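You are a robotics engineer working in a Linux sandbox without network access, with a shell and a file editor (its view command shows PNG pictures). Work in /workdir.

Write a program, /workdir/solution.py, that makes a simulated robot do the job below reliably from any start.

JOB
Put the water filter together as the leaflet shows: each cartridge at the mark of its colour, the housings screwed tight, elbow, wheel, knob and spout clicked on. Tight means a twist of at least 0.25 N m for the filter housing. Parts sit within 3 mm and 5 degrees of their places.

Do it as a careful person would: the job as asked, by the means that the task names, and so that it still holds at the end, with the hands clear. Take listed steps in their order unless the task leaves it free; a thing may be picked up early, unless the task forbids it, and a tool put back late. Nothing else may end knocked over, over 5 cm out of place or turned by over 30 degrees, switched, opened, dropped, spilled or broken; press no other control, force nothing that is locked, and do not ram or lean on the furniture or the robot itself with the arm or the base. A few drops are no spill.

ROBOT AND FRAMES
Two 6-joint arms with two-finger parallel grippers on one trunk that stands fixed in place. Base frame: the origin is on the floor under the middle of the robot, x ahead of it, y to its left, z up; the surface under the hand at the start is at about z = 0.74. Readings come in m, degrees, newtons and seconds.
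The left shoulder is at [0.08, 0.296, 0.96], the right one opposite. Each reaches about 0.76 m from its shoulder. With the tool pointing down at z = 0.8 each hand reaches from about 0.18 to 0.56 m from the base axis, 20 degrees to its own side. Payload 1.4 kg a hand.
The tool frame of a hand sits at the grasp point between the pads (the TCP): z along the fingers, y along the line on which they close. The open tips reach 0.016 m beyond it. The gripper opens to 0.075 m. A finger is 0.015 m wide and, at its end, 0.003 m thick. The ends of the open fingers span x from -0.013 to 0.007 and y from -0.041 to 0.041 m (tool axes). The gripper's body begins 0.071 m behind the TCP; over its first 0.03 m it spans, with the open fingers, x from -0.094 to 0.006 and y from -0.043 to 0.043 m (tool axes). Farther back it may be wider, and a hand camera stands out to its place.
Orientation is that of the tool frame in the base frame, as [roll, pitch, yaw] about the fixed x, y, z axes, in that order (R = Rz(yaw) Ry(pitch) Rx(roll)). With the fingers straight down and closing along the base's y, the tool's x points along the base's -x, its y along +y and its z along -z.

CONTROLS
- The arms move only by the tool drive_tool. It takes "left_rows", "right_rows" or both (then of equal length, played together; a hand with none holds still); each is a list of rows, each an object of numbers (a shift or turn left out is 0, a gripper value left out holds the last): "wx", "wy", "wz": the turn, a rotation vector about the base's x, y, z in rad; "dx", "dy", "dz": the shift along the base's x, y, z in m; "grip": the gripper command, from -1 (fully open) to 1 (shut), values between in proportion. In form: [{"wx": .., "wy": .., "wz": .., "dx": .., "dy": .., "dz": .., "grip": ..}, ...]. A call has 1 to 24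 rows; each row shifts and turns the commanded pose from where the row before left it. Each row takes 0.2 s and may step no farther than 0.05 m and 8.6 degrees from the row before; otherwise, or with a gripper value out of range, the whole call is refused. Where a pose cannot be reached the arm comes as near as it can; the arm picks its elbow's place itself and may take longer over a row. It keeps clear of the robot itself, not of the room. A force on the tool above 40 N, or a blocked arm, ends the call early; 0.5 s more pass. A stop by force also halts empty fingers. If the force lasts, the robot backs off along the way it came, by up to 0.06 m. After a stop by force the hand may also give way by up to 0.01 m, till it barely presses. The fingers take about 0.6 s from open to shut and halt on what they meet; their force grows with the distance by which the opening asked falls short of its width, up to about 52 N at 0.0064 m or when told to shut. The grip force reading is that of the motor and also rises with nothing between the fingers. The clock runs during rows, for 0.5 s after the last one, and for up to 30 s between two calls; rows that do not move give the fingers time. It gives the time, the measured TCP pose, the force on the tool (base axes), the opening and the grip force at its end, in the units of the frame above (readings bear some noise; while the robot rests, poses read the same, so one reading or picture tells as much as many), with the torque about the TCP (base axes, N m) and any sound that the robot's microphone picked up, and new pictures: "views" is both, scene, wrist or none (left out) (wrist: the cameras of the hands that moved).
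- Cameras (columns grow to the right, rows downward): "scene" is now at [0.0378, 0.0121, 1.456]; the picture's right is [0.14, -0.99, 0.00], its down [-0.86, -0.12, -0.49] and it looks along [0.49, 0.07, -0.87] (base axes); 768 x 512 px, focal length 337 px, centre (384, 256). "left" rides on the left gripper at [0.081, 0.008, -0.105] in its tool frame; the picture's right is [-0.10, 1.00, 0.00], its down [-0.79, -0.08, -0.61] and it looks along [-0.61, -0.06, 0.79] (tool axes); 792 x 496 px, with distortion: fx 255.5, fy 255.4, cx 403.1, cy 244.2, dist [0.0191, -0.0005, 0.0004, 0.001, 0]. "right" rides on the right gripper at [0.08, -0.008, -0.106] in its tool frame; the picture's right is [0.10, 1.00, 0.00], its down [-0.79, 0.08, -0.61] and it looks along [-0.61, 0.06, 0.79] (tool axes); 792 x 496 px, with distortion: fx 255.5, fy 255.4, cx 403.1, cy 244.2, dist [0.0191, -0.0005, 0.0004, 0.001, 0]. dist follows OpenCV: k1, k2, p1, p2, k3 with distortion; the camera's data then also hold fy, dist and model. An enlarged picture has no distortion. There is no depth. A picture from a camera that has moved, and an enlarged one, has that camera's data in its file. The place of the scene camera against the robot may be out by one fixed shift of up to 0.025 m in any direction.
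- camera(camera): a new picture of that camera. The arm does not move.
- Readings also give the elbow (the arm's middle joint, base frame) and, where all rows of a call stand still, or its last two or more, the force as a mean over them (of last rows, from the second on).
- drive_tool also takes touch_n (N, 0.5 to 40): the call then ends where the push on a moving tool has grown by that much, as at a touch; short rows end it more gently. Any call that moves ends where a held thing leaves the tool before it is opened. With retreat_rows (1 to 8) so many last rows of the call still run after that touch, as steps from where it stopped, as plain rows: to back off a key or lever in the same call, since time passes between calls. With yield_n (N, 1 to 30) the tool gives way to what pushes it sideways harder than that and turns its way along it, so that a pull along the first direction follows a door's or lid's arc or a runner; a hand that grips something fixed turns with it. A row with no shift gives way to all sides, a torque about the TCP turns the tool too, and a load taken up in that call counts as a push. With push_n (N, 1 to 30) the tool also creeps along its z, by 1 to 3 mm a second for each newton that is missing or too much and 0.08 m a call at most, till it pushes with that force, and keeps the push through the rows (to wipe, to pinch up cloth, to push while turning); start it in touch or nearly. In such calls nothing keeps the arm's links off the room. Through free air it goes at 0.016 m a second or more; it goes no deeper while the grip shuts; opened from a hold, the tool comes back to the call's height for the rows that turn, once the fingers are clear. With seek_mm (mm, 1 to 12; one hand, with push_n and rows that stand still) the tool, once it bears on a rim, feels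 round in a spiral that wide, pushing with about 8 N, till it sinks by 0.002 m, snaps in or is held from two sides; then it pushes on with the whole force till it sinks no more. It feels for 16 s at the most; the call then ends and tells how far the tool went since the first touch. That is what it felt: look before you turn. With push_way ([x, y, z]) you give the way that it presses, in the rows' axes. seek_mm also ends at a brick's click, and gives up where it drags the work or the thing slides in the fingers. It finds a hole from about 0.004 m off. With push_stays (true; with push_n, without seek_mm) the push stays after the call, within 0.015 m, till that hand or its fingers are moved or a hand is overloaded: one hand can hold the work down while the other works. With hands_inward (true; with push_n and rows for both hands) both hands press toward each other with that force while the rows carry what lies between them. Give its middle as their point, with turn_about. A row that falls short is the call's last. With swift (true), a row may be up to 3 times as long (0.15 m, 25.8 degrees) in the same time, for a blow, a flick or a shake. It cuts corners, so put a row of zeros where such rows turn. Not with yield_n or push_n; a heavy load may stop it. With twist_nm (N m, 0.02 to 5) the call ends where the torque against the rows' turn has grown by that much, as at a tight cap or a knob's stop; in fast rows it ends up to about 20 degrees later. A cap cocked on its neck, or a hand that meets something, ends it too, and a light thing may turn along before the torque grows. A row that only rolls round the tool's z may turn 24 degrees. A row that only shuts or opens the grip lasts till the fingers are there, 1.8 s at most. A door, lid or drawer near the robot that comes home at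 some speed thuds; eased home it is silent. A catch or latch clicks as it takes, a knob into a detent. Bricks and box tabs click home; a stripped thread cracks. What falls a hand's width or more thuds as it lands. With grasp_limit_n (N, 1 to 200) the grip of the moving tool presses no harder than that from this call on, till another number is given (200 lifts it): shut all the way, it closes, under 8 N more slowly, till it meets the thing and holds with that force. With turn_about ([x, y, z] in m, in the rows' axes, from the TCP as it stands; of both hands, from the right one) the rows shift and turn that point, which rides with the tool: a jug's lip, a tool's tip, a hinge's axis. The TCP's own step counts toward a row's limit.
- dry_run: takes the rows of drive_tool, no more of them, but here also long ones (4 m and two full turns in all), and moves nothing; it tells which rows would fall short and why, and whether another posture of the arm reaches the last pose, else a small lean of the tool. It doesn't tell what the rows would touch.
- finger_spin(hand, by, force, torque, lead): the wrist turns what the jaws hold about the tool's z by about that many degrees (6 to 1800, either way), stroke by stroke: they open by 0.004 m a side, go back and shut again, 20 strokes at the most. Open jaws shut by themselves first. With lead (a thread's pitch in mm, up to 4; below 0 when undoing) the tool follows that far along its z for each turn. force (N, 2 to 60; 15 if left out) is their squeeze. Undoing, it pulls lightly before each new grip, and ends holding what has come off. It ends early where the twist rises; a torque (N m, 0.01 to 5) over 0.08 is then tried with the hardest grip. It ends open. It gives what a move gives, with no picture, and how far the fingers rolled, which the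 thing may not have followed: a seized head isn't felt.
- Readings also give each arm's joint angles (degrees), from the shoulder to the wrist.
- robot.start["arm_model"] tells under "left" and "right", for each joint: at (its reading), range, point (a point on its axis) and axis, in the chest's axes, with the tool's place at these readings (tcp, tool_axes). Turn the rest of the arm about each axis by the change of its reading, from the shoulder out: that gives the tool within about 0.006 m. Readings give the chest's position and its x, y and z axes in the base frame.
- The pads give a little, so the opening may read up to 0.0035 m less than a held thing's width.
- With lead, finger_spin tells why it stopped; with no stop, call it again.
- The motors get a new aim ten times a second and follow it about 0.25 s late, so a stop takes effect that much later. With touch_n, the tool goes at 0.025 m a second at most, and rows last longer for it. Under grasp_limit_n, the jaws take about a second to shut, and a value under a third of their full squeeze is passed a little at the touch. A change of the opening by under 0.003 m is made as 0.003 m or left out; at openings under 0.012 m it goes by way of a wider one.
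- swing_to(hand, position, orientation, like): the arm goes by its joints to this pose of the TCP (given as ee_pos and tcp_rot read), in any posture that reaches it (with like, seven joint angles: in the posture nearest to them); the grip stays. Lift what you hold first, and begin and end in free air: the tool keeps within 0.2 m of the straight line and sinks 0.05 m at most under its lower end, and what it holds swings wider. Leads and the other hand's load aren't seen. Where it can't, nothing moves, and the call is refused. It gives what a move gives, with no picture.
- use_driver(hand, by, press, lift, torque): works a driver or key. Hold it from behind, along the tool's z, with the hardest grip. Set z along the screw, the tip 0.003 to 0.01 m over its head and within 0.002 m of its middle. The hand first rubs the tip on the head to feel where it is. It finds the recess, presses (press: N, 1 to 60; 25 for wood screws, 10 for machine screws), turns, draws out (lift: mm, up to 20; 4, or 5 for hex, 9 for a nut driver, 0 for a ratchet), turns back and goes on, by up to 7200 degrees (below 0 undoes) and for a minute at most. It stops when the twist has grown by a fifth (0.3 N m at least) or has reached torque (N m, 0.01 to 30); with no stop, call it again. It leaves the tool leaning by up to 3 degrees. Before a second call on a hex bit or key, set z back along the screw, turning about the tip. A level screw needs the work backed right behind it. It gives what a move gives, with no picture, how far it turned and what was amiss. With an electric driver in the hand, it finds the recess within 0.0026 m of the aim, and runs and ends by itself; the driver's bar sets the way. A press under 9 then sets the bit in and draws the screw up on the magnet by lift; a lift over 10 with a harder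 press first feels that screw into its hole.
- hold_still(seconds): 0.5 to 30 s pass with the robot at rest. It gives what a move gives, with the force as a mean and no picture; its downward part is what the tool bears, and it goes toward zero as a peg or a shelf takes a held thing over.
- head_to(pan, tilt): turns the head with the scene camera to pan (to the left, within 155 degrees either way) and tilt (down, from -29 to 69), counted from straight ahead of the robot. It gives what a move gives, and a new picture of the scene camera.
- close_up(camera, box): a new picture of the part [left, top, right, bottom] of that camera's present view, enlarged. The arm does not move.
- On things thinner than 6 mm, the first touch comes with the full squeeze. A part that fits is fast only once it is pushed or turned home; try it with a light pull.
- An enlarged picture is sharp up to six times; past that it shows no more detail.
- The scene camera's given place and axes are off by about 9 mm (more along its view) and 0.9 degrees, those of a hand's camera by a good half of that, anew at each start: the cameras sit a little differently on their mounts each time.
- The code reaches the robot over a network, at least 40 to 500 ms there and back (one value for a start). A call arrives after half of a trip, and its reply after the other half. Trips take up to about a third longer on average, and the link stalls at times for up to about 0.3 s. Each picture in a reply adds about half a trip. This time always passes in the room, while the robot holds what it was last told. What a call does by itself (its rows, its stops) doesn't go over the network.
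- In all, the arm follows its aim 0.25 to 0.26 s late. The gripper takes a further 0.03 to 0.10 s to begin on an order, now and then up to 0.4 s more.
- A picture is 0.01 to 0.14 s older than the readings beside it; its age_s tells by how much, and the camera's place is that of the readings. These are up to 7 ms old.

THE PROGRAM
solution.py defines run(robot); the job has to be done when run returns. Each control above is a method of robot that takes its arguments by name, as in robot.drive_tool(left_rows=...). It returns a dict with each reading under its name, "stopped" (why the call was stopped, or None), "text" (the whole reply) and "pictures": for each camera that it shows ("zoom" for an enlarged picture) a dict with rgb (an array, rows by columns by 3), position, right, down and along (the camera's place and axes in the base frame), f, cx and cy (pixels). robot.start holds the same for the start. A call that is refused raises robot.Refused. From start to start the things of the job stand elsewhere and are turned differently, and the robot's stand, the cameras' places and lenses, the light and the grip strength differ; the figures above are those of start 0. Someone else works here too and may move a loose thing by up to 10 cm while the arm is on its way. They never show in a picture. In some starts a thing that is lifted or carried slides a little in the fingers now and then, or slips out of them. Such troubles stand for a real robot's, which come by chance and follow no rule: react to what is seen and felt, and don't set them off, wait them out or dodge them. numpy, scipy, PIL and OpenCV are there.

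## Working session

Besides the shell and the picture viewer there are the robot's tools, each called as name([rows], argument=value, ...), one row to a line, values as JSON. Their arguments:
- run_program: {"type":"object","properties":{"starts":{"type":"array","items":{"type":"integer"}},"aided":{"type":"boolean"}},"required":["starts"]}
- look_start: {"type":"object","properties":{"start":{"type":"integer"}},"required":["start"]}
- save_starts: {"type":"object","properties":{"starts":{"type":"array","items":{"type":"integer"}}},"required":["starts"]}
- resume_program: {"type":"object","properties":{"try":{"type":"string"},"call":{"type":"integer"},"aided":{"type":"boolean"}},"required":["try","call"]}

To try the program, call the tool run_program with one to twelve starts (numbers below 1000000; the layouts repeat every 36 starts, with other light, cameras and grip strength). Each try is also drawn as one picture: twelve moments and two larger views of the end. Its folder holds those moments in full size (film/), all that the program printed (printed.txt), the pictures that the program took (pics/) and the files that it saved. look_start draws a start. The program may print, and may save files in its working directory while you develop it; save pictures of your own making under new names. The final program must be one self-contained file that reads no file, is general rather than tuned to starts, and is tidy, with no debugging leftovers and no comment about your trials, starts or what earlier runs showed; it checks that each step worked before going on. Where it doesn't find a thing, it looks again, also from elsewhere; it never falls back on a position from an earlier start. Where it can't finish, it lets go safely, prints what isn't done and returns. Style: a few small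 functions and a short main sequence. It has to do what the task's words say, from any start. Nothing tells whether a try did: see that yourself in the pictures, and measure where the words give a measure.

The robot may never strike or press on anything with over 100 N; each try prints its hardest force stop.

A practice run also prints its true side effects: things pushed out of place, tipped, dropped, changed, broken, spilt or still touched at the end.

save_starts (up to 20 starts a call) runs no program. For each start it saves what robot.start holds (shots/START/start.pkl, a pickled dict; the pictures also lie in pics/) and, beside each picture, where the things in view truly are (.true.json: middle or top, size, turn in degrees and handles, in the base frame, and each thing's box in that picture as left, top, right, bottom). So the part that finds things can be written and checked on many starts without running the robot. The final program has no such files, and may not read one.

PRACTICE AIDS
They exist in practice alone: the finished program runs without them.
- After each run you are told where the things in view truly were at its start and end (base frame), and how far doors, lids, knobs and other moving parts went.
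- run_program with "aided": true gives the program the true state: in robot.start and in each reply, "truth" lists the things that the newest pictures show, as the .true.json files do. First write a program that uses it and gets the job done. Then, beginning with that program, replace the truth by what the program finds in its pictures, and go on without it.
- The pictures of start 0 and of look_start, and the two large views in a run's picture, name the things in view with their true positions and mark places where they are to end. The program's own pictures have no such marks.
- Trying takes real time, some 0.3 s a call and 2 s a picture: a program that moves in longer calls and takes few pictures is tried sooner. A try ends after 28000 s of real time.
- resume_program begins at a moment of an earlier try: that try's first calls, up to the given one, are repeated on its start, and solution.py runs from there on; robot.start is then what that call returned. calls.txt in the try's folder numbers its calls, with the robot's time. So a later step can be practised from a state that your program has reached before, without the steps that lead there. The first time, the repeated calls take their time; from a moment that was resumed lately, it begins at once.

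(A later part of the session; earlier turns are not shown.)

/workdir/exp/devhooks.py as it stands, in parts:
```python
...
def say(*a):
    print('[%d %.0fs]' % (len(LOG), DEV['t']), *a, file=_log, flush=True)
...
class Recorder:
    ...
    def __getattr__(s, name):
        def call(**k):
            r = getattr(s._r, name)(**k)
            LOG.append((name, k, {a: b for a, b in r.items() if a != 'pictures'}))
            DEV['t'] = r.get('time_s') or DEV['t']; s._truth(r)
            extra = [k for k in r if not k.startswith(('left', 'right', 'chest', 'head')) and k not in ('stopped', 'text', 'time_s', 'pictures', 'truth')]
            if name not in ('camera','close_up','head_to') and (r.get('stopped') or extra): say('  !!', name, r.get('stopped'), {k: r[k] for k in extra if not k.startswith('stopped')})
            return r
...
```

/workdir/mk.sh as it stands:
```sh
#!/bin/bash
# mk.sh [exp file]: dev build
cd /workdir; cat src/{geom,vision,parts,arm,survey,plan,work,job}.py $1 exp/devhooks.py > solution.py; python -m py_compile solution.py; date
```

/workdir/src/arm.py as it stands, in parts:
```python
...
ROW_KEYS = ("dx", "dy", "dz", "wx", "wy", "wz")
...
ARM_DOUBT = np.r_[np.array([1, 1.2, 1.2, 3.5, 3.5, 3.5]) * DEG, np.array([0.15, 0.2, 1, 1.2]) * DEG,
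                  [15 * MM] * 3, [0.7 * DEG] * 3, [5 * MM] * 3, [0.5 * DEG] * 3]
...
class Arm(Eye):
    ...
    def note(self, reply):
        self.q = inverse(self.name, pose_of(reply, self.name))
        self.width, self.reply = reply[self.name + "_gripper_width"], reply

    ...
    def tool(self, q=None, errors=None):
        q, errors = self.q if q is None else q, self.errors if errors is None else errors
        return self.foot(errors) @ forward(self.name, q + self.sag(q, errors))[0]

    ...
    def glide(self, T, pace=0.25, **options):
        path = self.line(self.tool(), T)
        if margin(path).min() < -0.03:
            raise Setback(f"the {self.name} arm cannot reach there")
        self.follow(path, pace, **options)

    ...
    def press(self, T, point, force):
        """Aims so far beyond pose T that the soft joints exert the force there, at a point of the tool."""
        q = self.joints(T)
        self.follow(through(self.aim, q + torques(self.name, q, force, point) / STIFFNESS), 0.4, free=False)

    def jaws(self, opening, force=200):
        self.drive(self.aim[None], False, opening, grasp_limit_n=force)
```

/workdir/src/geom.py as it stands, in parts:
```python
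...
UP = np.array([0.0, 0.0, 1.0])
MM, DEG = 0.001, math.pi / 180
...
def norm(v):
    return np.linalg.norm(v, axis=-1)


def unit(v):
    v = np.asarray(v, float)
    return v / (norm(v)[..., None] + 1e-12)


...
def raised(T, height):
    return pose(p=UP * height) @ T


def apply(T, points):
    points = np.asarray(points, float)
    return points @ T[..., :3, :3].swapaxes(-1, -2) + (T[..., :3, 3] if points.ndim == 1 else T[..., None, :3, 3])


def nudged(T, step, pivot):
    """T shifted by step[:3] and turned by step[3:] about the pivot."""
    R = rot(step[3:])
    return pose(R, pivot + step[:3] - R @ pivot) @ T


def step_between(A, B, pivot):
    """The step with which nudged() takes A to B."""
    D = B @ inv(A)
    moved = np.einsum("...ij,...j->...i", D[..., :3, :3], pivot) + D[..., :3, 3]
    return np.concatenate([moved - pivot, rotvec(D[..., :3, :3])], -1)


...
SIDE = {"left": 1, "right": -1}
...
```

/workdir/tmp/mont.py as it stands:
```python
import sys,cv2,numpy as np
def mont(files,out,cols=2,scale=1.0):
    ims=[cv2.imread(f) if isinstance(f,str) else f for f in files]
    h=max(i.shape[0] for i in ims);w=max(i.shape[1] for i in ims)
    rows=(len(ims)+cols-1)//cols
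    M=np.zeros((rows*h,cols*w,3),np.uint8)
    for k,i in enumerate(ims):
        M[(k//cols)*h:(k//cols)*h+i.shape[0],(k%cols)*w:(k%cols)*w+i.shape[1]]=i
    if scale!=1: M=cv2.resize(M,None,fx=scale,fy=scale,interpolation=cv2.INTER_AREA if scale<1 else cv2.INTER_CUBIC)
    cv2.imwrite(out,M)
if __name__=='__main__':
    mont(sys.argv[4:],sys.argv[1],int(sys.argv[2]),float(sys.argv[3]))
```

View /workdir/tmp/m.png

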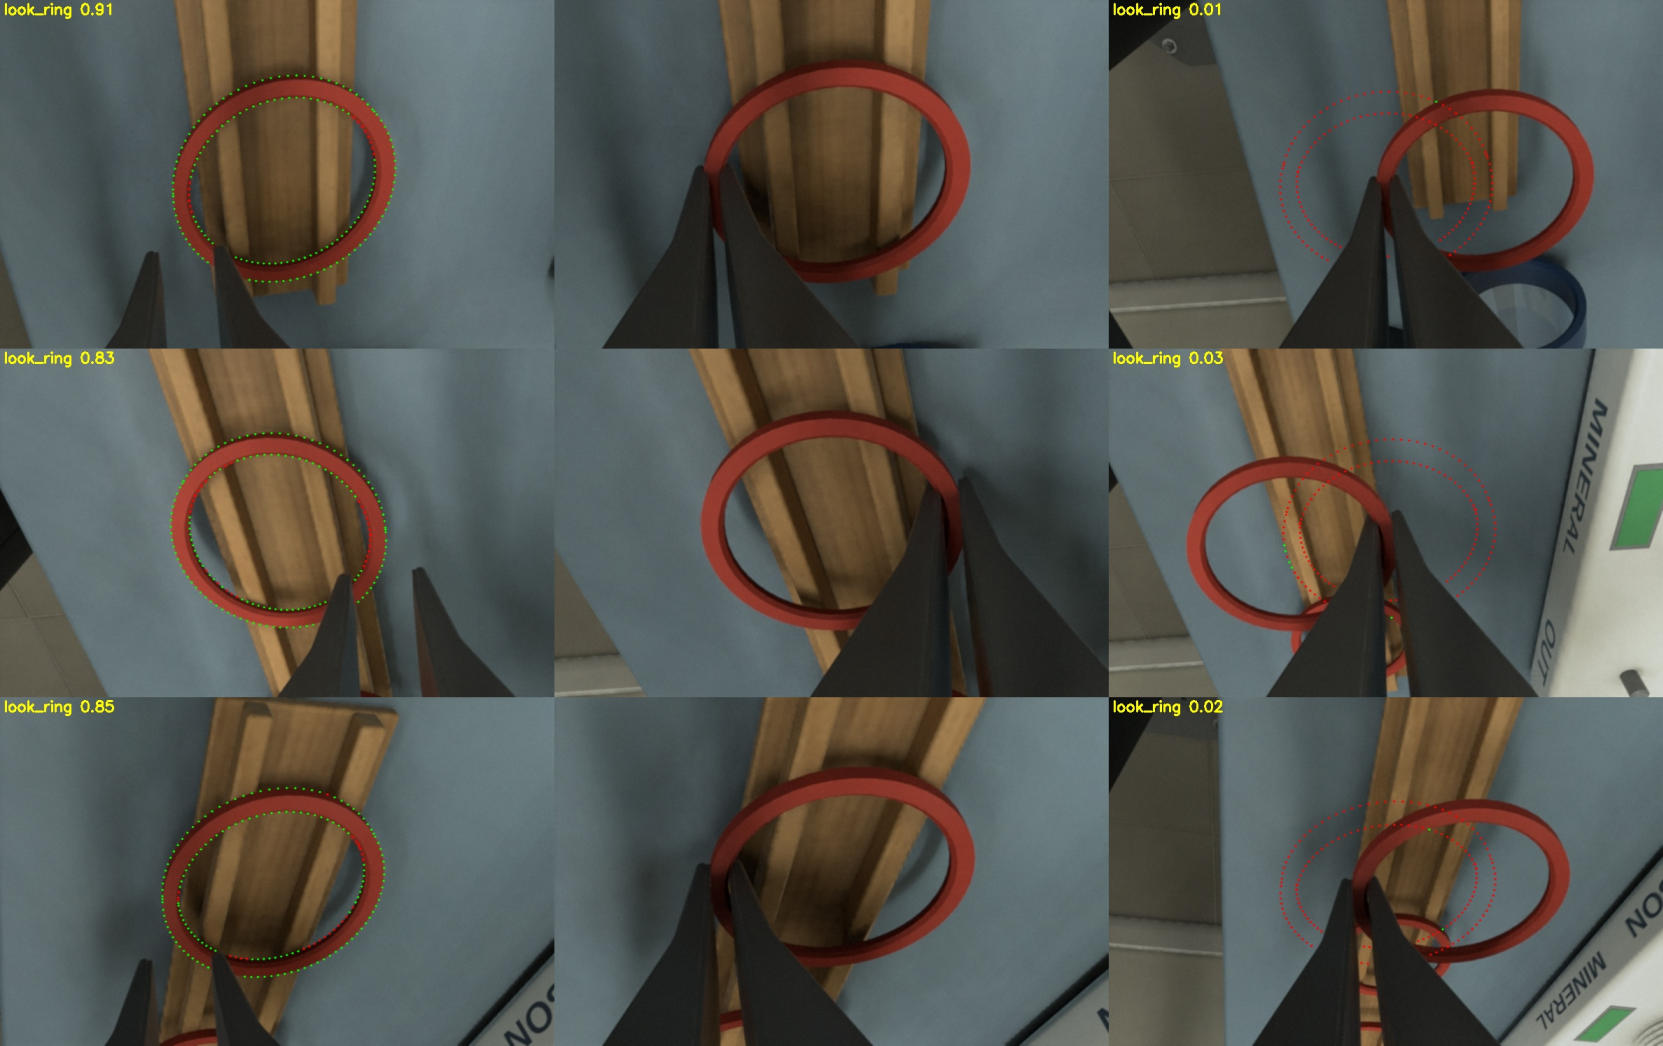

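```bash
cd /workdir && python tmp/mont.py tmp/m.png 3 0.7 runs/020_start3/f0068* runs/020_start3/f0070* runs/020_start3/f0076* runs/020_start3/f0078* runs/020_start3/f0079* runs/020_start3/f0081* runs/020_start3/f0082* runs/020_start3/f0084* runs/020_start3/f0085*; python - <<'E'
exec(open('/workdir/tmp/dev.py').read())
L=pickle.load(open('/workdir/runs/020_start3/log.pkl','rb'))
print(L[-1][2]['text'])
for n,k,r in L[-6:]:
    rows=k['right_rows'];print(len(rows),np.sum([[x[a] for a in ROW_KEYS] for x in rows],0)*[1000,1000,1000,57,57,57],r['right_ee_pos'],r['right_tcp_rot'],r['right_joint angles'])
E
```

```text
time_s: 161.8
left_ee_pos: [0.109, 0.5864, 0.9986]
left_tcp_rot: [177.9, 1.0, -98.7]
left_ft_force: [0.0, 0.3, -0.2]
left_ft_torque: [-0.01, 0.01, -0.02]
left_gripper_width: 0.075
left_gripper_force: 0.0
left_joint angles: [-79.3, 13.0, 0.0, 85.8, 80.3, 92.2, 2.0]
left_elbow: [0.075, 0.378, 1.2169]
right_ee_pos: [0.5613, -0.2118, 0.8447]
right_tcp_rot: [-179.9, 49.8, -162.4]
right_ft_force: [-1.0, 0.0, 1.1]
right_ft_torque: [-0.02, 0.0, 0.01]
right_gripper_width: 0.017
right_gripper_force: 59.6
right_joint angles: [8.2, 30.7, 0.0, 110.4, -10.5, 82.9, -6.1]
right_elbow: [0.213, -0.2782, 1.1869]
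right joints allow a turn about the tool's z of: [120.0, -110.0]
chest position: [-0.0001, 0.0001, 0.9599]
chest axes: [[1.0, 0.0, 0.0], [0.0, 1.0, 0.0], [0.0, 0.0, 1.0]]
head pan, tilt: [-0.1, 53.0]
stops so far: 1
stopped in row 3 (right hand): the arm was blocked; the commanded pose is now the measured one
2 [-0.01  0.01 -5.02  0.   -0.    0.  ] [0.5621, -0.2123, 0.8447] [-179.7, 49.9, -162.4] [8.2, 30.8, 0.0, 110.4, -10.8, 83.1, -6.1]
2 [-10.65  -1.86  -3.45  -0.49   3.    -0.1 ] [0.5608, -0.2131, 0.8449] [-179.9, 49.7, -162.5] [8.1, 30.6, 0.0, 110.6, -10.5, 83.0, -6.1]
2 [-16.94  -2.9  -19.55  -0.75   4.49  -0.14] [0.5603, -0.2137, 0.8433] [-179.8, 49.4, -162.4] [8.0, 30.7, 0.0, 110.5, -10.3, 82.9, -6.2]
2 [-17.98  -3.04 -18.13  -0.76   4.49  -0.13] [0.5598, -0.2131, 0.8421] [-179.8, 49.2, -162.4] [8.1, 30.9, 0.0, 110.4, -10.2, 83.0, -6.2]
3 [-25.41  -4.26 -21.86  -1.03   5.99  -0.16] [0.558, -0.2136, 0.8398] [179.9, 48.7, -162.5] [8.1, 31.0, 0.0, 110.6, -9.9, 82.9, -6.3]
3 [-26.78  -4.45 -19.09  -1.05   5.98  -0.14] [0.5613, -0.2118, 0.8447] [-179.9, 49.8, -162.4] [8.2, 30.7, 0.0, 110.4, -10.5, 82.9, -6.1]
```

View /workdir/tmp/m.png

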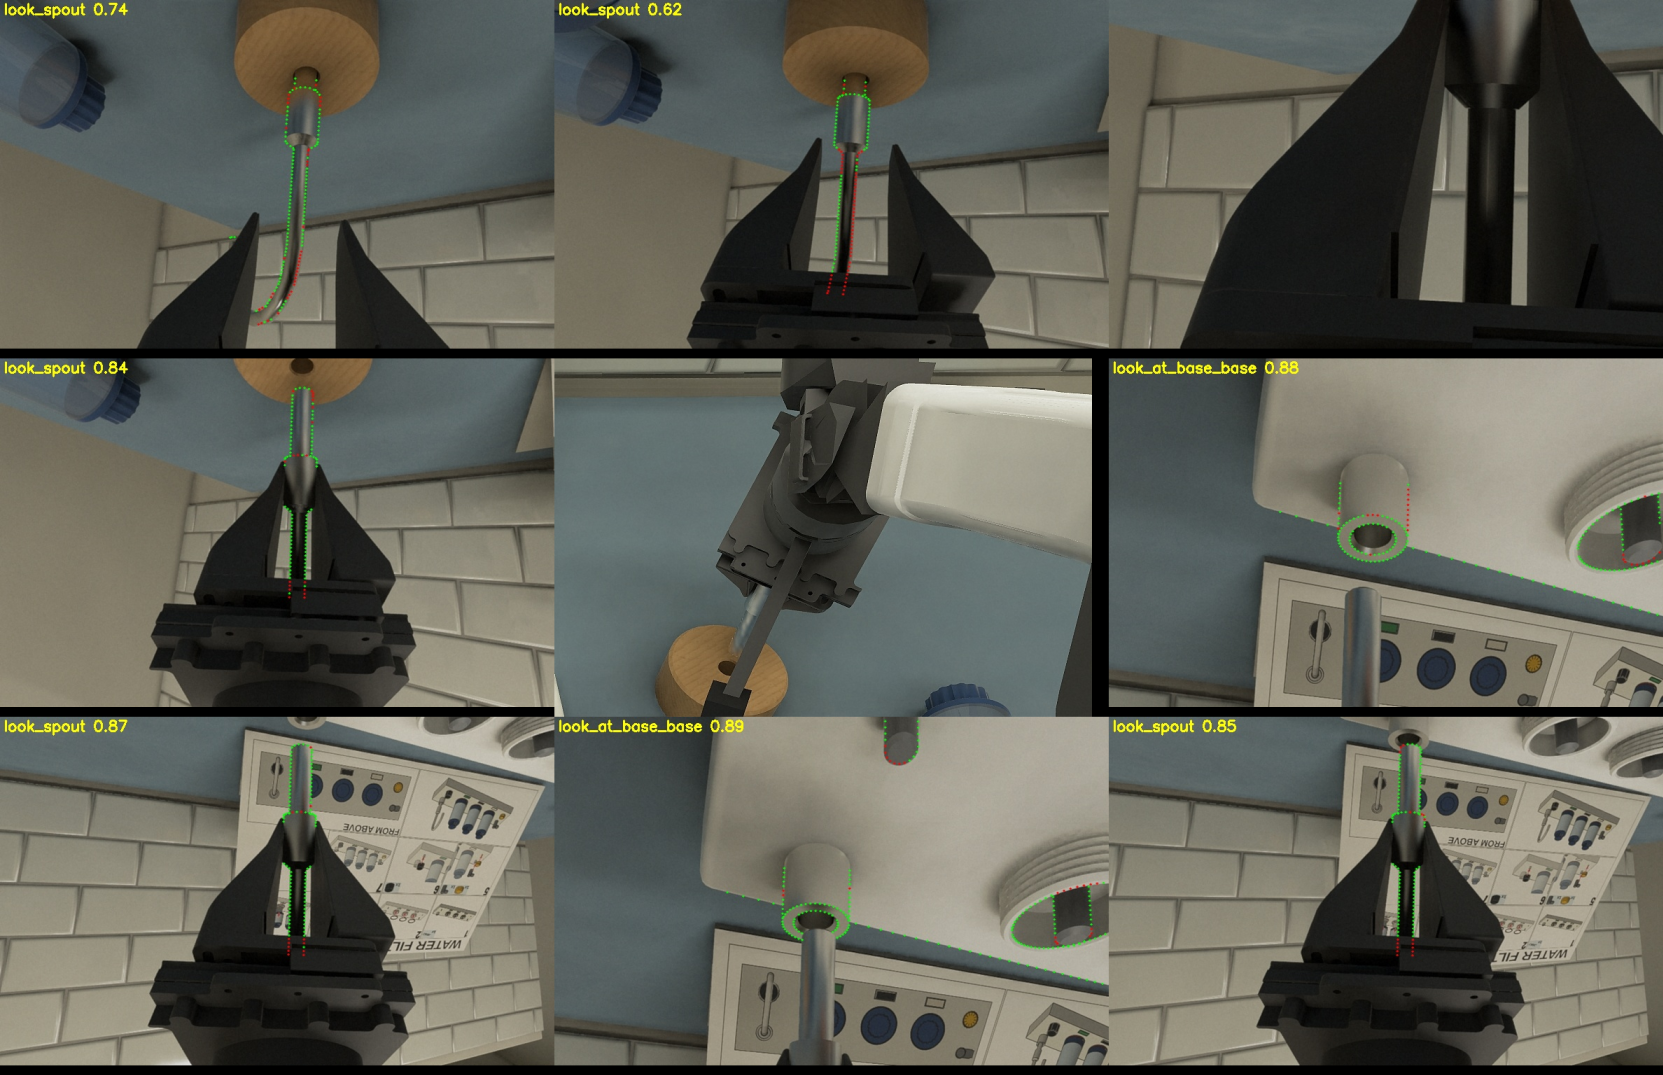

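```bash
cd /workdir && cat > exp/e12.py <<'E'
class Bare(Arm):
    def __init__(s,cell,hand):
        s.cell,s.name=cell,hand;s.errors=np.zeros(len(ARM_DOUBT));s.note(cell.robot.start);s.aim=s.q;s.held=None
class BC:
    def __init__(s,robot): s.robot=robot;s.arms=[Bare(s,h) for h in SIDE]
def run(robot):
    cell=BC(robot);arm=cell.arms[1];T=arm.tool();pt=T[:3,:3].T@(-UP*0.043)
    def st(tag):
        s=step_between(arm.tool(),arm.tool(arm.aim),arm.tool()[:3,3])
        say(tag,'dev %.0f mm %.1f deg'%(norm(s[:3])/MM,norm(s[3:])/DEG),s[:3]/MM,(arm.aim-arm.q)/DEG,'pos',(apply(arm.tool(),pt)-apply(T,pt))/MM,'F',arm.reply['right_ft_force'],arm.reply['right_ft_torque'])
    fw=unit(T[:3,2]*[1,1,0])
    for side in (0,0.3):
      try:
        for f in np.arange(8,30,1):
            arm.press(T,pt,f*(-UP+side*fw));st('f %.1f side %.1f'%(f,side))
            if arm.reply.get('heard'):break
      except Setback as e: say(e)
      if arm.reply.get('heard'):break
    arm.press(T,pt,0*UP);st('relax')
E
./mk.sh exp/e12.py; tail -4 runs/020_start3/calls.txt | cut -c1-200
```

```text
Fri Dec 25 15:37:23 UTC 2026
99 157.3 s drive_tool
100 158.5 s drive_tool
101 159.9 s drive_tool
102 161.8 s drive_tool
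```

resume_program(try="020_start3", call=102)

```text
start 3: the program ran to its end; ended at 182 s after 17 calls; force stops 0; side effects: wf spout is still touched; picture: runs/021_start3/film.png
truly, at the start (base frame, m): filter base middle [0.534, -0.054, 0.769], turned -90.0 degrees; sealing ring middle [0.321, 0.057, 0.756], turned -102.0 degrees; sediment cartridge middle [0.398, 0.162, 0.785], turned -159.0 degrees; sealing ring middle [0.303, -0.031, 0.756], turned -102.0 degrees; carbon cartridge middle [0.658, 0.319, 0.785], turned 18.0 degrees; sealing ring middle [0.285, -0.119, 0.756], turned -102.0 degrees; mineral cartridge middle [0.434, 0.369, 0.785], turned 78.0 degrees; filter housing middle [0.475, -0.373, 0.768], turned 94.0 degrees; filter housing middle [0.256, -0.481, 0.768], turned 69.0 degrees; filter housing middle [0.5, -0.515, 0.768], turned -9.0 degrees; inlet elbow middle [0.435, 0.301, 0.749], turned 80.0 degrees; month wheel middle [0.381, 0.269, 0.746], turned -148.0 degrees; flow knob middle [0.314, -0.235, 0.751], turned -50.0 degrees; swan neck spout middle [0.617, -0.413, 0.829], turned 25.0 degrees; seal rest middle [0.303, -0.031, 0.747], turned -102.0 degrees; spout block middle [0.599, -0.374, 0.757], turned -65.0 degrees
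truly, at the end (base frame, m): filter base middle [0.535, -0.054, 0.77], turned -90.0 degrees; sealing ring middle [0.321, 0.057, 0.756], turned -102.0 degrees; sediment cartridge middle [0.398, 0.162, 0.785], turned -159.0 degrees; sealing ring middle [0.303, -0.031, 0.756], turned -102.0 degrees; carbon cartridge middle [0.658, 0.319, 0.785], turned 18.0 degrees; sealing ring middle [0.285, -0.119, 0.756], turned -102.0 degrees; mineral cartridge middle [0.434, 0.369, 0.785], turned 78.0 degrees; filter housing middle [0.475, -0.373, 0.768], turned 94.0 degrees; filter housing middle [0.256, -0.481, 0.768], turned 69.0 degrees; filter housing middle [0.5, -0.515, 0.768], turned -9.0 degrees; inlet elbow middle [0.435, 0.301, 0.749], turned 80.0 degrees; month wheel middle [0.381, 0.269, 0.746], turned -148.0 degrees; flow knob middle [0.314, -0.235, 0.751], turned -50.0 degrees; swan neck spout middle [0.603, -0.222, 0.86], turned 78.0 degrees; spout block middle [0.582, -0.374, 0.757], turned -60.0 degrees; water filter leaflet middle [0.751, -0.024, 0.873], turned -86.0 degrees
```

```bash
cd /workdir && cut -c1-220 runs/021_start3/log.txt
```

```text
[1 164s]   !! drive_tool None {'stops so far': 1}
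[1 164s] f 8.0 side 0.0 dev 64 mm 11.1 deg [-42.2   -8.43 -46.85] [-0.17  2.41  2.16  6.52 -0.23 -0.21] pos [-2.5   0.61 -4.  ] F [-1.2, -0.9, 8.9] [0.02, 0.03, 0.08]
[2 165s]   !! drive_tool None {'stops so far': 1}
[2 165s] f 9.0 side 0.0 dev 71 mm 12.4 deg [-48.3   -8.86 -51.93] [-0.1   2.65  2.49  7.33 -0.29 -0.28] pos [-2.49  0.04 -4.59] F [0.4, 0.4, 10.9] [0.0, 0.11, 0.03]
[3 166s]   !! drive_tool None {'stops so far': 1}
[3 166s] f 10.0 side 0.0 dev 79 mm 13.8 deg [-54.31  -9.61 -57.05] [-0.03  2.95  2.8   8.09 -0.44 -0.35] pos [-2.69 -0.19 -4.99] F [-0.1, -0.3, 11.3] [-0.03, 0.03, 0.02]
[4 167s]   !! drive_tool None {'stops so far': 1}
[4 167s] f 11.0 side 0.0 dev 86 mm 14.9 deg [-59.8  -11.48 -61.32] [-0.17  3.16  3.27  8.5  -0.4  -0.27] pos [-3.66  0.48 -6.09] F [-0.1, -0.1, 13.0] [0.0, 0.08, 0.02]
[5 168s]   !! drive_tool None {'stops so far': 1}
[5 168s] f 12.0 side 0.0 dev 94 mm 16.5 deg [-65.68 -11.65 -66.12] [-0.05  3.57  3.23  9.71 -0.51 -0.33] pos [-4.   -0.35 -6.49] F [0.8, -0.8, 13.6] [-0.02, 0.15, -0.03]
[6 169s]   !! drive_tool None {'stops so far': 1}
[6 169s] f 13.0 side 0.0 dev 102 mm 17.8 deg [-71.85 -13.04 -70.66] [-0.11  3.83  3.64 10.32 -0.5  -0.35] pos [-4.35 -0.1  -6.98] F [0.1, -0.7, 13.7] [-0.01, 0.03, 0.02]
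[7 170s]   !! drive_tool stopped in row 1 (right hand): the arm was blocked; the commanded pose is now the measured one {'stops so far': 2}
[7 170s] the right arm was stopped: stopped in row 1 (right hand): the arm was blocked; the commanded pose is now the measured one
[8 172s]   !! drive_tool None {'stops so far': 2}
[8 172s] f 8.0 side 0.3 dev 46 mm 7.6 deg [-28.73  -4.34 -35.43] [-0.02  1.9   1.67  4.05  0.01 -0.06] pos [ 0.77  0.61 -3.2 ] F [-3.4, 0.2, 11.5] [-0.04, 0.15, 0.03]
[9 173s]   !! drive_tool None {'stops so far': 2}
[9 173s] f 9.0 side 0.3 dev 51 mm 8.6 deg [-32.36  -4.64 -39.77] [ 0.06  2.21  1.81  4.56 -0.16 -0.02] pos [ 0.66  0.45 -3.4 ] F [-2.5, -1.3, 9.6] [-0.03, 0.1, -0.02]
[10 174s]   !! drive_tool None {'stops so far': 2}
[10 174s] f 10.0 side 0.3 dev 57 mm 9.5 deg [-36.04  -5.35 -43.95] [ 0.    2.48  2.04  4.95 -0.02 -0.05] pos [ 0.5   0.59 -3.7 ] F [-2.4, -0.8, 9.8] [0.0, 0.1, 0.0]
[11 175s]   !! drive_tool None {'stops so far': 2}
[11 175s] f 11.0 side 0.3 dev 62 mm 10.3 deg [-39.68  -6.27 -47.76] [-0.01  2.71  2.26  5.36 -0.12 -0.06] pos [ 0.21  1.01 -4.3 ] F [-3.9, -0.7, 11.1] [-0.01, 0.09, 0.04]
[12 176s]   !! drive_tool None {'stops so far': 2}
[12 176s] f 12.0 side 0.3 dev 68 mm 11.3 deg [-43.57  -6.7  -51.7 ] [ 0.02  2.98  2.4   5.93 -0.15 -0.05] pos [ 0.21  0.91 -4.7 ] F [-2.0, -1.3, 12.4] [-0.03, 0.17, -0.02]
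[13 177s]   !! drive_tool None {'stops so far': 2}
[13 177s] f 13.0 side 0.3 dev 74 mm 12.3 deg [-47.61  -7.33 -55.57] [ 0.04  3.22  2.59  6.47 -0.21 -0.11] pos [ 0.3   1.06 -5.1 ] F [-2.3, -1.1, 13.0] [-0.03, 0.15, 0.0]
[14 178s]   !! drive_tool None {'stops so far': 2}
[14 178s] f 14.0 side 0.3 dev 79 mm 13.2 deg [-51.5   -7.88 -59.38] [ 0.03  3.48  2.81  6.86 -0.18 -0.05] pos [ 0.14  0.99 -5.5 ] F [-2.8, -1.4, 13.4] [-0.01, 0.13, 0.0]
[15 179s]   !! drive_tool None {'stops so far': 2}
[15 179s] f 15.0 side 0.3 dev 84 mm 13.9 deg [-55.03  -8.54 -63.11] [ 0.03  3.78  3.05  7.1  -0.2  -0.1 ] pos [-0.52  1.09 -5.9 ] F [-2.5, -2.1, 14.3] [-0.04, 0.14, 0.0]
[16 180s]   !! drive_tool None {'heard': 'snap', 'stops so far': 2}
[16 180s] f 16.0 side 0.3 dev 88 mm 14.8 deg [-58.31  -8.3  -65.67] [ 0.16  4.03  2.99  7.78 -0.3  -0.27] pos [-1.43  0.41 -7.4 ] F [-6.5, -2.1, 13.8] [0.22, -0.63, 0.01]
[17 182s]   !! drive_tool None {'stops so far': 2}
[17 182s] relax dev 2 mm 0.4 deg [-1.3 -0.1  1.5] [-0.02 -0.35 -0.07  0.75  0.14 -0.18] pos [ 1.51  0.17 -1.5 ] F [-6.2, -0.3, 1.1] [0.17, -0.74, -0.09]
[17 182s] cpu 0.699377472
```

```bash
cd /workdir && cat > exp/e12.py <<'E'
class Bare(Arm):
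    def __init__(s,cell,hand):
        s.cell,s.name=cell,hand;s.errors=np.zeros(len(ARM_DOUBT));s.note(cell.robot.start);s.aim=s.q;s.held=None
class BC:
    def __init__(s,robot): s.robot=robot;s.arms=[Bare(s,h) for h in SIDE]
def run(robot):
    cell=BC(robot);arm=cell.arms[1];T=arm.tool();pt=T[:3,:3].T@(-UP*0.043)
    def st(tag):
        s=step_between(arm.tool(),arm.tool(arm.aim),arm.tool()[:3,3])
        say(tag,'dev %.0f mm %.1f deg'%(norm(s[:3])/MM,norm(s[3:])/DEG),(arm.aim-arm.q)/DEG,'pos',(apply(arm.tool(),pt)-apply(T,pt))/MM,step_between(T,arm.tool(),np.zeros(3))[3:]/DEG,'F',arm.reply['right_ft_force'],arm.reply['right_ft_torque'])
    fw=unit(T[:3,2]*[1,1,0])
    for a in (10,20,30,15,0):
        arm.glide(nudged(T,np.r_[0,0,0,0,0,a*DEG],apply(T,[-0.003,0,0.003])),free=False);st('twist %d'%a)
    for side in (0.55,-0.2):
      try:
        for f in np.arange(8,34,1) if side<0 else np.arange(14,36,2):
            arm.press(T,pt,f*(-UP+side*fw));st('f %.1f side %.1f'%(f,side))
      except Setback as e: say(e)
    arm.press(T,pt,0*UP);st('relax')
E
./mk.sh exp/e12.py; sed -i "s/if k not in ('stopped', 'text'/if k not in ('stops so far', 'stopped', 'text'/; s/and k not in ('stopped', 'text'/and k not in ('stops so far', 'stopped', 'text'/" exp/devhooks.py; ./mk.sh exp/e12.py; tail -2 runs/021_start3/calls.txt
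```

```text
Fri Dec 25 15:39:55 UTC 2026
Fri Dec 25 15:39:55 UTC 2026
118 179.9 s drive_tool
119 182.3 s drive_tool
```

resume_program(try="021_start3", call=119)

```text
start 3: the program ran to its end; ended at 212 s after 20 calls; force stops 0; side effects: wf spout is still touched; picture: runs/022_start3/film.png
truly, at the start (base frame, m): filter base middle [0.534, -0.054, 0.769], turned -90.0 degrees; sealing ring middle [0.321, 0.057, 0.756], turned -102.0 degrees; sediment cartridge middle [0.398, 0.162, 0.785], turned -159.0 degrees; sealing ring middle [0.303, -0.031, 0.756], turned -102.0 degrees; carbon cartridge middle [0.658, 0.319, 0.785], turned 18.0 degrees; sealing ring middle [0.285, -0.119, 0.756], turned -102.0 degrees; mineral cartridge middle [0.434, 0.369, 0.785], turned 78.0 degrees; filter housing middle [0.475, -0.373, 0.768], turned 94.0 degrees; filter housing middle [0.256, -0.481, 0.768], turned 69.0 degrees; filter housing middle [0.5, -0.515, 0.768], turned -9.0 degrees; inlet elbow middle [0.435, 0.301, 0.749], turned 80.0 degrees; month wheel middle [0.381, 0.269, 0.746], turned -148.0 degrees; flow knob middle [0.314, -0.235, 0.751], turned -50.0 degrees; swan neck spout middle [0.617, -0.413, 0.829], turned 25.0 degrees; seal rest middle [0.303, -0.031, 0.747], turned -102.0 degrees; spout block middle [0.599, -0.374, 0.757], turned -65.0 degrees
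truly, at the end (base frame, m): filter base middle [0.535, -0.054, 0.769], turned -90.0 degrees; sealing ring middle [0.321, 0.057, 0.756], turned -102.0 degrees; sediment cartridge middle [0.398, 0.162, 0.785], turned -159.0 degrees; sealing ring middle [0.303, -0.031, 0.756], turned -102.0 degrees; carbon cartridge middle [0.658, 0.319, 0.785], turned 18.0 degrees; sealing ring middle [0.285, -0.119, 0.756], turned -102.0 degrees; mineral cartridge middle [0.434, 0.369, 0.785], turned 78.0 degrees; filter housing middle [0.475, -0.373, 0.768], turned 94.0 degrees; filter housing middle [0.256, -0.481, 0.768], turned 69.0 degrees; filter housing middle [0.5, -0.515, 0.768], turned -9.0 degrees; inlet elbow middle [0.435, 0.301, 0.749], turned 80.0 degrees; month wheel middle [0.381, 0.269, 0.746], turned -148.0 degrees; flow knob middle [0.314, -0.235, 0.751], turned -50.0 degrees; swan neck spout middle [0.604, -0.222, 0.861], turned 78.0 degrees; spout block middle [0.582, -0.374, 0.757], turned -60.0 degrees; water filter leaflet middle [0.751, -0.024, 0.873], turned -86.0 degrees
```

```bash
cd /workdir && cut -c1-220 runs/022_start3/log.txt
```

```text
[1 184s]   !! drive_tool None {'heard': 'pop'}
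[1 184s] twist 10 dev 1 mm 1.3 deg [-0.47  0.19  0.14 -0.61  1.33  0.49] pos [-0.11 -1.64  0.41] [-1.25  0.12  9.8 ] F [-3.0, -0.3, 0.5] [0.02, -0.03, 0.02]
[2 187s] twist 20 dev 1 mm 1.3 deg [-0.42  0.22 -0.2  -0.05  1.41  0.47] pos [ 0.68 -2.76 -0.39] [-1.31 -0.01 19.72] F [-1.2, 0.4, 0.3] [-0.03, -0.04, -0.03]
[3 189s] twist 30 dev 2 mm 2.1 deg [-0.4   0.3  -0.39  0.05  1.68  1.34] pos [ 1.86 -4.99 -1.07] [-2.14 -0.21 30.19] F [-1.2, 0.1, 0.0] [-0.01, -0.04, -0.07]
[4 192s] twist 15 dev 1 mm 0.8 deg [-0.13 -0.05  0.53 -0.84  0.25  0.69] pos [ 0.96 -1.49  0.6 ] [-0.64  0.14 15.39] F [0.8, -0.9, -1.1] [0.0, -0.03, 0.02]
[5 195s] twist 0 dev 1 mm 0.4 deg [ 0.14  0.02  0.38 -0.65 -0.38  0.12] pos [ 0.01 -0.11  0.9 ] [0.12 0.25 0.23] F [0.3, -1.0, 1.9] [-0.01, 0.04, 0.04]
[6 196s] f 14.0 side 0.6 dev 52 mm 7.3 deg [ 0.27  3.6   1.73  1.99 -0.11  0.14] pos [-0.97  0.93 -3.1 ] [-0.09  0.5   0.28] F [-5.8, -2.2, 13.4] [-0.03, 0.25, 0.03]
[7 197s]   !! drive_tool None {'heard': 'snap'}
[7 197s] f 16.0 side 0.6 dev 59 mm 8.5 deg [ 0.33  4.06  1.67  2.79 -0.2   0.2 ] pos [-1.2   1.05 -4.4 ] [-0.06  0.4   0.38] F [-7.0, -1.5, 14.5] [0.17, -0.34, 0.02]
[8 198s] f 18.0 side 0.6 dev 66 mm 9.5 deg [ 0.39  4.51  2.11  2.81 -0.21  0.16] pos [-1.26  1.06 -4.9 ] [-0.06  0.61  0.35] F [-9.5, -2.5, 14.8] [0.14, -0.37, -0.07]
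[9 199s] f 20.0 side 0.6 dev 73 mm 10.5 deg [ 0.46  5.    2.35  3.09 -0.31  0.19] pos [-1.54  1.18 -5.6 ] [-0.03  0.73  0.43] F [-11.1, -2.6, 17.6] [0.05, -0.33, -0.08]
[10 200s] f 22.0 side 0.6 dev 81 mm 11.6 deg [ 0.49  5.53  2.52  3.51 -0.32  0.11] pos [-1.66  1.43 -6.  ] [0.04 0.75 0.41] F [-10.2, -3.0, 17.7] [0.04, -0.36, -0.05]
[11 201s] f 24.0 side 0.6 dev 88 mm 12.6 deg [ 0.52  5.97  2.87  3.75 -0.19  0.11] pos [-1.42  1.26 -6.6 ] [-0.05  0.82  0.33] F [-11.3, -4.1, 22.2] [0.1, -0.19, -0.01]
[12 202s] f 26.0 side 0.6 dev 95 mm 13.7 deg [ 0.6   6.48  3.08  4.14 -0.3   0.13] pos [-1.43  1.4  -7.  ] [0.01 0.84 0.41] F [-10.7, -4.6, 23.2] [0.01, -0.1, -0.02]
[13 203s] f 28.0 side 0.6 dev 102 mm 14.7 deg [ 0.6   6.96  3.24  4.51 -0.28  0.04] pos [-1.92  1.83 -7.99] [0.04 0.96 0.38] F [-13.1, -4.5, 25.1] [-0.01, -0.15, -0.04]
[14 204s] f 30.0 side 0.6 dev 105 mm 15.4 deg [ 0.61  7.    3.46  4.88 -0.2   0.08] pos [ -3.28   1.62 -12.49] [-0.11  1.43  0.38] F [-12.4, -5.4, 26.7] [0.01, -0.12, 0.04]
[15 205s] f 32.0 side 0.6 dev 112 mm 16.4 deg [ 0.62  7.49  3.57  5.3  -0.18 -0.  ] pos [ -3.96   1.94 -13.58] [-0.07  1.55  0.36] F [-13.7, -5.6, 26.9] [0.03, -0.13, -0.06]
[16 206s] f 34.0 side 0.6 dev 119 mm 17.6 deg [ 0.7   8.07  3.59  5.91 -0.28  0.07] pos [ -4.09   1.96 -13.99] [-0.05  1.45  0.46] F [-13.3, -4.7, 29.1] [-0.13, -0.03, -0.17]
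[17 208s] f 8.0 side -0.2 dev 76 mm 13.6 deg [ 0.03  2.57  2.55  8.48 -0.83  0.13] pos [-3.36 -0.89 -4.89] [-0.11  1.01  0.13] F [-1.8, -0.1, 7.8] [0.02, -0.86, -0.1]
[18 209s] f 9.0 side -0.2 dev 86 mm 15.5 deg [-0.11  2.9   2.75  9.78 -0.89  0.11] pos [-3.76  0.11 -5.49] [-0.11  1.01  0.23] F [0.8, -0.1, 9.6] [0.06, -0.29, 0.01]
[19 211s]   !! drive_tool stopped in row 1 (right hand): the arm was blocked; the commanded pose is now the measured one {'heard': 'pop'}
[19 211s] the right arm was stopped: stopped in row 1 (right hand): the arm was blocked; the commanded pose is now the measured one
[20 212s] relax dev 1 mm 0.3 deg [-0.    0.02  0.12  0.07  0.11 -0.22] pos [1.13 0.09 1.1 ] [ 0.12 -0.17 -0.22] F [0.7, 0.2, 2.4] [0.02, 0.06, 0.03]
[20 212s] cpu 0.633871624
```

```bash
cd /workdir && grep -l "pop\|snap" runs/*/log.txt; python - <<'E'
import pickle,glob,re
for f in sorted(glob.glob('/workdir/runs/*/log.pkl')):
    try:L=pickle.load(open(f,'rb'))
    except Exception as e: continue
    for i,l in enumerate(L):
        try:
            if l[2].get('heard'): print(f,i+1,l[2]['heard'],[x for x in l[2]['text'].split('\n') if 'heard' in x])
        except Exception: pass
E
grep -v "fit find\|fit sight" runs/018_start80/log.txt | cut -c1-200 | grep -v fit | head -60
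```

```text
runs/018_start80/log.txt
runs/021_start3/log.txt
runs/022_start3/log.txt
/workdir/runs/018_start80/log.pkl 94 snap ['heard: snap']
/workdir/runs/018_start80/log.pkl 137 snap ['heard: snap']
/workdir/runs/021_start3/log.pkl 16 snap ['heard: snap']
/workdir/runs/022_start3/log.pkl 1 pop ['heard: pop']
/workdir/runs/022_start3/log.pkl 7 snap ['heard: snap']
/workdir/runs/022_start3/log.pkl 19 pop ['heard: pop']
[0 0s] /workdir/runs/018_start80
[67 122s] take wheel left h0 l0
[74 135s] gripped wheel 26.5 52.1 err [1.73 0.45 0.28]
[77 138s] bring True h-1 l2
[85 146s] hover off [ 0.42 -0.09 10.37] tilt [ 0.   -0.1  -0.08] F [0.8, 0.2, 0.4] M [-0.04, -0.03, 0.01] w 26.5
[86 148s] down 6 off [-0.01  0.46  6.58] tilt [ 0.2  -0.1   0.02] F [-0.5, -1.0, 0.1] M [0.01, 0.05, 0.01] w 26.5
[87 149s] down 2 off [-0.77 -0.2   1.86] tilt [0.09 0.1  0.03] F [-3.8, 0.5, 0.4] M [-0.01, -0.03, 0.03] w 26.5
[88 150s] press 0 off [-0.47 -0.1   1.96] tilt [0.09 0.1  0.03] F [-0.1, -0.2, 0.2] M [0.01, -0.03, 0.01] w 26.5
[89 151s] press 2 off [ 0.03 -0.33  0.75] tilt [-0.01  0.09 -0.07] F [-2.6, -0.5, 1.1] M [-0.01, 0.04, -0.01] w 26.5
[90 152s] press 4 off [-0.37 -0.24 -0.05] tilt [-0.01  0.09  0.03] F [-2.0, 0.9, 4.5] M [0.01, 0.03, -0.01] w 26.5
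[91 153s] press 7 off [-0.47 -0.24 -0.35] tilt [-0.01  0.09  0.03] F [1.0, 0.1, 7.3] M [-0.01, 0.04, 0.02] w 26.5
[92 154s] press 10 off [-0.47 -0.44 -0.96] tilt [-0.01  0.09  0.03] F [1.9, 0.1, 11.4] M [-0.03, -0.01, 0.0] w 26.5
[93 155s] press 14 off [-0.77 -0.58 -1.36] tilt [-0.11  0.09  0.03] F [0.3, 0.3, 12.5] M [-0.01, 0.01, 0.0] w 26.5
[94 156s]   !! drive_tool None {'heard': 'snap'}
[94 156s] press 18 off [-1.3  -0.8  -2.57] tilt [-0.11  0.19  0.14] F [1.8, 0.0, 15.7] M [0.0, 0.29, 0.02] w 26.5
[95 157s] press 22 off [-0.1  -0.91 -2.79] tilt [-0.51  0.19 -0.06] F [-0.7, 0.1, 20.4] M [0.08, 0.2, -0.06] w 26.5
[96 158s] press 26 off [-1.91 -0.71 -3.08] tilt [-0.41  0.19  0.04] F [0.2, -0.7, 25.3] M [-0.02, 0.14, 0.01] w 26.5
[97 159s] press 30 off [-1.76 -1.58 -3.49] tilt [-0.6   0.08  0.03] F [-0.4, 0.0, 27.0] M [-0.02, 0.01, 0.03] w 26.5
[98 161s] relax off [ 0.02  0.14 -0.54] tilt [ 0.19  0.1  -0.17] F [5.6, 0.5, -1.0] M [-0.04, 0.26, -0.07] w 26.5
[100 164s] twist 10 off [-1.05  0.33 -0.78] tilt [0.09 0.13 9.24] F [1.1, 0.9, 0.3] M [-0.16, 0.07, -0.03] w 26.5
[101 166s] twist 20 off [-0.12  0.39 -0.71] tilt [ 0.1  -0.04 19.43] F [3.6, 1.1, 0.3] M [-0.13, 0.0, -0.09] w 26.5
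[102 168s] twist 30 off [-1.27 -0.11 -0.83] tilt [ 0.   -0.11 29.44] F [0.0, 0.3, -0.6] M [-0.12, -0.12, -0.1] w 26.5
[104 174s] pull off [-0.19  0.4   0.07] tilt [ 0.1  -0.5   0.49] F [5.0, 0.9, -3.6] M [-0.13, 0.08, 0.08] w 26.5
[105 175s] relax off [ 0.14  0.47 -0.95] tilt [-0.   -0.31  0.41] F [1.2, 1.3, 0.9] M [-0.23, -0.02, 0.07] w 26.5
[109 179s] end off [ 0.03  0.88 -1.42] tilt [-0.95 -0.69  0.41] F [0.1, -0.3, -0.1] M [0.0, -0.02, 0.0] w 37.7
[109 179s] take knob left h-75 l20
[117 196s] gripped knob 28.9 52.4 err [-0.81 -0.43  0.41]
[120 198s] bring True h-45 l21
[128 210s] hover off [ 0.28 -0.39 14.76] tilt [-0.11 -0.18  0.13] F [-1.1, 1.6, 0.1] M [0.02, -0.06, 0.07] w 28.9
[129 211s] down 10 off [ 0.34  0.02 10.85] tilt [-0.11 -0.17  0.13] F [-2.6, 1.5, -0.2] M [-0.02, -0.04, 0.04] w 28.9
[130 212s] down 6 off [-0.12 -0.49  6.72] tilt [-0.13  0.23  0.14] F [-0.8, 0.0, -0.8] M [0.01, 0.06, 0.01] w 28.9
[131 213s] press 0 off [ 1.18 -0.94  1.8 ] tilt [-0.06  0.17 -0.36] F [3.1, -1.8, -0.9] M [0.08, 0.03, -0.01] w 28.9
[132 214s] press 2 off [-0.11 -0.33  1.22] tilt [ 0.01  0.1  -0.26] F [2.4, -3.7, 3.4] M [0.02, 0.08, 0.0] w 28.9
[133 215s] press 4 off [-0.62 -0.73  0.31] tilt [-0.26  0.1  -0.33] F [-2.5, 2.2, 3.6] M [0.0, -0.04, 0.01] w 28.9
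[134 216s] press 7 off [-0.08 -1.25 -0.31] tilt [-0.34  0.31 -0.29] F [-2.9, 2.4, 7.2] M [-0.05, -0.05, -0.01] w 28.9
[135 218s] press 10 off [-0.76 -1.28 -0.6 ] tilt [-0.4   0.24 -0.33] F [0.1, 0.3, 10.3] M [0.01, 0.04, -0.01] w 28.9
[136 219s] press 14 off [-1.65 -1.31 -1.4 ] tilt [-0.47  0.17 -0.16] F [-2.3, 2.2, 13.9] M [0.02, -0.06, -0.04] w 28.9
[137 220s]   !! drive_tool None {'heard': 'snap'}
[137 220s] press 18 off [-2.29 -1.97 -2.71] tilt [-0.61  0.31 -0.26] F [1.1, -3.6, 17.8] M [0.24, 0.02, 0.03] w 28.9
[138 221s] press 22 off [-3.78 -3.56 -4.42] tilt [-0.83  0.65 -0.42] F [0.6, -1.3, 22.0] M [0.1, 0.08, 0.03] w 28.9
[139 222s] press 26 off [-5.15 -5.26 -5.95] tilt [-1.39  0.93 -0.49] F [-0.7, -0.7, 23.7] M [-0.03, -0.11, 0.01] w 28.9
[140 224s] press 30 off [ -6.6   -7.12 -11.19] tilt [-1.83  1.34 -0.38] F [0.4, -2.1, 28.2] M [0.11, -0.11, -0.03] w 28.9
[141 227s] relax off [-0.31 -0.05  0.02] tilt [-0.05  0.03 -0.4 ] F [-3.3, 2.0, -0.3] M [-0.03, -0.03, 0.05] w 28.9
[143 230s] twist 10 off [-0.21 -0.29 -0.11] tilt [-0.1  -0.11  8.67] F [-0.6, 1.1, 2.1] M [0.08, 0.02, -0.07] w 28.9
[144 232s] twist 20 off [-0.53 -0.09 -0.05] tilt [ 0.1  -0.3  18.37] F [-1.4, 0.9, -0.1] M [0.33, 0.13, -0.1] w 28.9
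[145 234s] twist 30 off [-0.55 -0.23 -0.03] tilt [ 0.06 -0.08 28.55] F [-1.6, -0.7, 0.4] M [0.27, -0.02, -0.07] w 28.9
[147 240s] pull off [0.36 0.03 1.11] tilt [-0.13  0.1   0.4 ] F [-3.4, 2.9, -3.9] M [-0.21, -0.28, 0.08] w 28.9
[148 241s] relax off [ 0.17 -0.43  0.21] tilt [0.01 0.1  0.14] F [-0.2, -2.3, 1.6] M [0.27, 0.07, 0.0] w 28.9
[152 246s] end off [-0.31 -0.12  0.08] tilt [-0.18  0.46  0.14] F [-0.3, -1.1, -1.0] M [0.01, -0.01, -0.01] w 38.8
[152 246s] cpu 24.512296574
```

```bash
cd /workdir && cat > exp/e12.py <<'E'
class Bare(Arm):
    def __init__(s,cell,hand):
        s.cell,s.name=cell,hand;s.errors=np.zeros(len(ARM_DOUBT));s.note(cell.robot.start);s.aim=s.q;s.held=None
class BC:
    def __init__(s,robot): s.robot=robot;s.arms=[Bare(s,h) for h in SIDE]
def run(robot):
    cell=BC(robot);arm=cell.arms[1];T=arm.tool();pt=T[:3,:3].T@(-UP*0.043)
    def st(tag):
        s=step_between(arm.tool(),arm.tool(arm.aim),arm.tool()[:3,3])
        say(tag,'dev %.0f mm %.1f deg'%(norm(s[:3])/MM,norm(s[3:])/DEG),(arm.aim-arm.q)/DEG,'pos',(apply(arm.tool(),pt)-apply(T,pt))/MM,step_between(T,arm.tool(),np.zeros(3))[3:]/DEG,'F',arm.reply['right_ft_force'],arm.reply['right_ft_torque'])
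    fw=unit(T[:3,2]*[1,1,0])
    for f in (6,12,15,17,19):
        arm.press(T,pt,f*(-UP+0.4*fw));st('f %.1f'%f)
        if arm.reply.get('heard'):break
    arm.press(raised(T,-0.0015),pt,2*(-UP+0.4*fw));st('relax')
    arm.jaws(0.03);st('open');arm.press(T,pt,0*UP);arm.jaws(0,15);st('shut');T=arm.tool()
    for a in (-3,-6,-10,-15,-20,-30,-40):
        arm.glide(nudged(T,np.r_[0,0,0,0,0,a*DEG],apply(T,[-0.003,0,0.003])),free=False);st('twist %d'%a)
    arm.jaws(0.03);st('open')
E
./mk.sh exp/e12.py; tail -1 runs/022_start3/calls.txt
```

```text
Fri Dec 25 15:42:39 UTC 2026
139 211.6 s drive_tool
```

resume_program(try="022_start3", call=139)

```text
start 3: the program ran to its end; ended at 237 s after 17 calls; force stops 0; side effects: none; picture: runs/023_start3/film.png
truly, at the start (base frame, m): filter base middle [0.534, -0.054, 0.769], turned -90.0 degrees; sealing ring middle [0.321, 0.057, 0.756], turned -102.0 degrees; sediment cartridge middle [0.398, 0.162, 0.785], turned -159.0 degrees; sealing ring middle [0.303, -0.031, 0.756], turned -102.0 degrees; carbon cartridge middle [0.658, 0.319, 0.785], turned 18.0 degrees; sealing ring middle [0.285, -0.119, 0.756], turned -102.0 degrees; mineral cartridge middle [0.434, 0.369, 0.785], turned 78.0 degrees; filter housing middle [0.475, -0.373, 0.768], turned 94.0 degrees; filter housing middle [0.256, -0.481, 0.768], turned 69.0 degrees; filter housing middle [0.5, -0.515, 0.768], turned -9.0 degrees; inlet elbow middle [0.435, 0.301, 0.749], turned 80.0 degrees; month wheel middle [0.381, 0.269, 0.746], turned -148.0 degrees; flow knob middle [0.314, -0.235, 0.751], turned -50.0 degrees; swan neck spout middle [0.617, -0.413, 0.829], turned 25.0 degrees; seal rest middle [0.303, -0.031,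 0.747], turned -102.0 degrees; spout block middle [0.599, -0.374, 0.757], turned -65.0 degrees
truly, at the end (base frame, m): filter base middle [0.535, -0.054, 0.769], turned -90.0 degrees; sealing ring middle [0.321, 0.057, 0.756], turned -102.0 degrees; sediment cartridge middle [0.398, 0.162, 0.785], turned -159.0 degrees; sealing ring middle [0.303, -0.031, 0.756], turned -102.0 degrees; carbon cartridge middle [0.658, 0.319, 0.785], turned 18.0 degrees; sealing ring middle [0.285, -0.119, 0.756], turned -102.0 degrees; mineral cartridge middle [0.434, 0.369, 0.785], turned 78.0 degrees; filter housing middle [0.475, -0.373, 0.768], turned 94.0 degrees; filter housing middle [0.256, -0.481, 0.768], turned 69.0 degrees; filter housing middle [0.5, -0.515, 0.768], turned -9.0 degrees; inlet elbow middle [0.435, 0.301, 0.749], turned 80.0 degrees; month wheel middle [0.381, 0.269, 0.746], turned -148.0 degrees; flow knob middle [0.314, -0.235, 0.751], turned -50.0 degrees; swan neck spout middle [0.603, -0.222, 0.86], turned 78.0 degrees; spout block middle [0.582, -0.374, 0.757], turned -60.0 degrees; water filter leaflet middle [0.751, -0.024, 0.873], turned -86.0 degrees
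```

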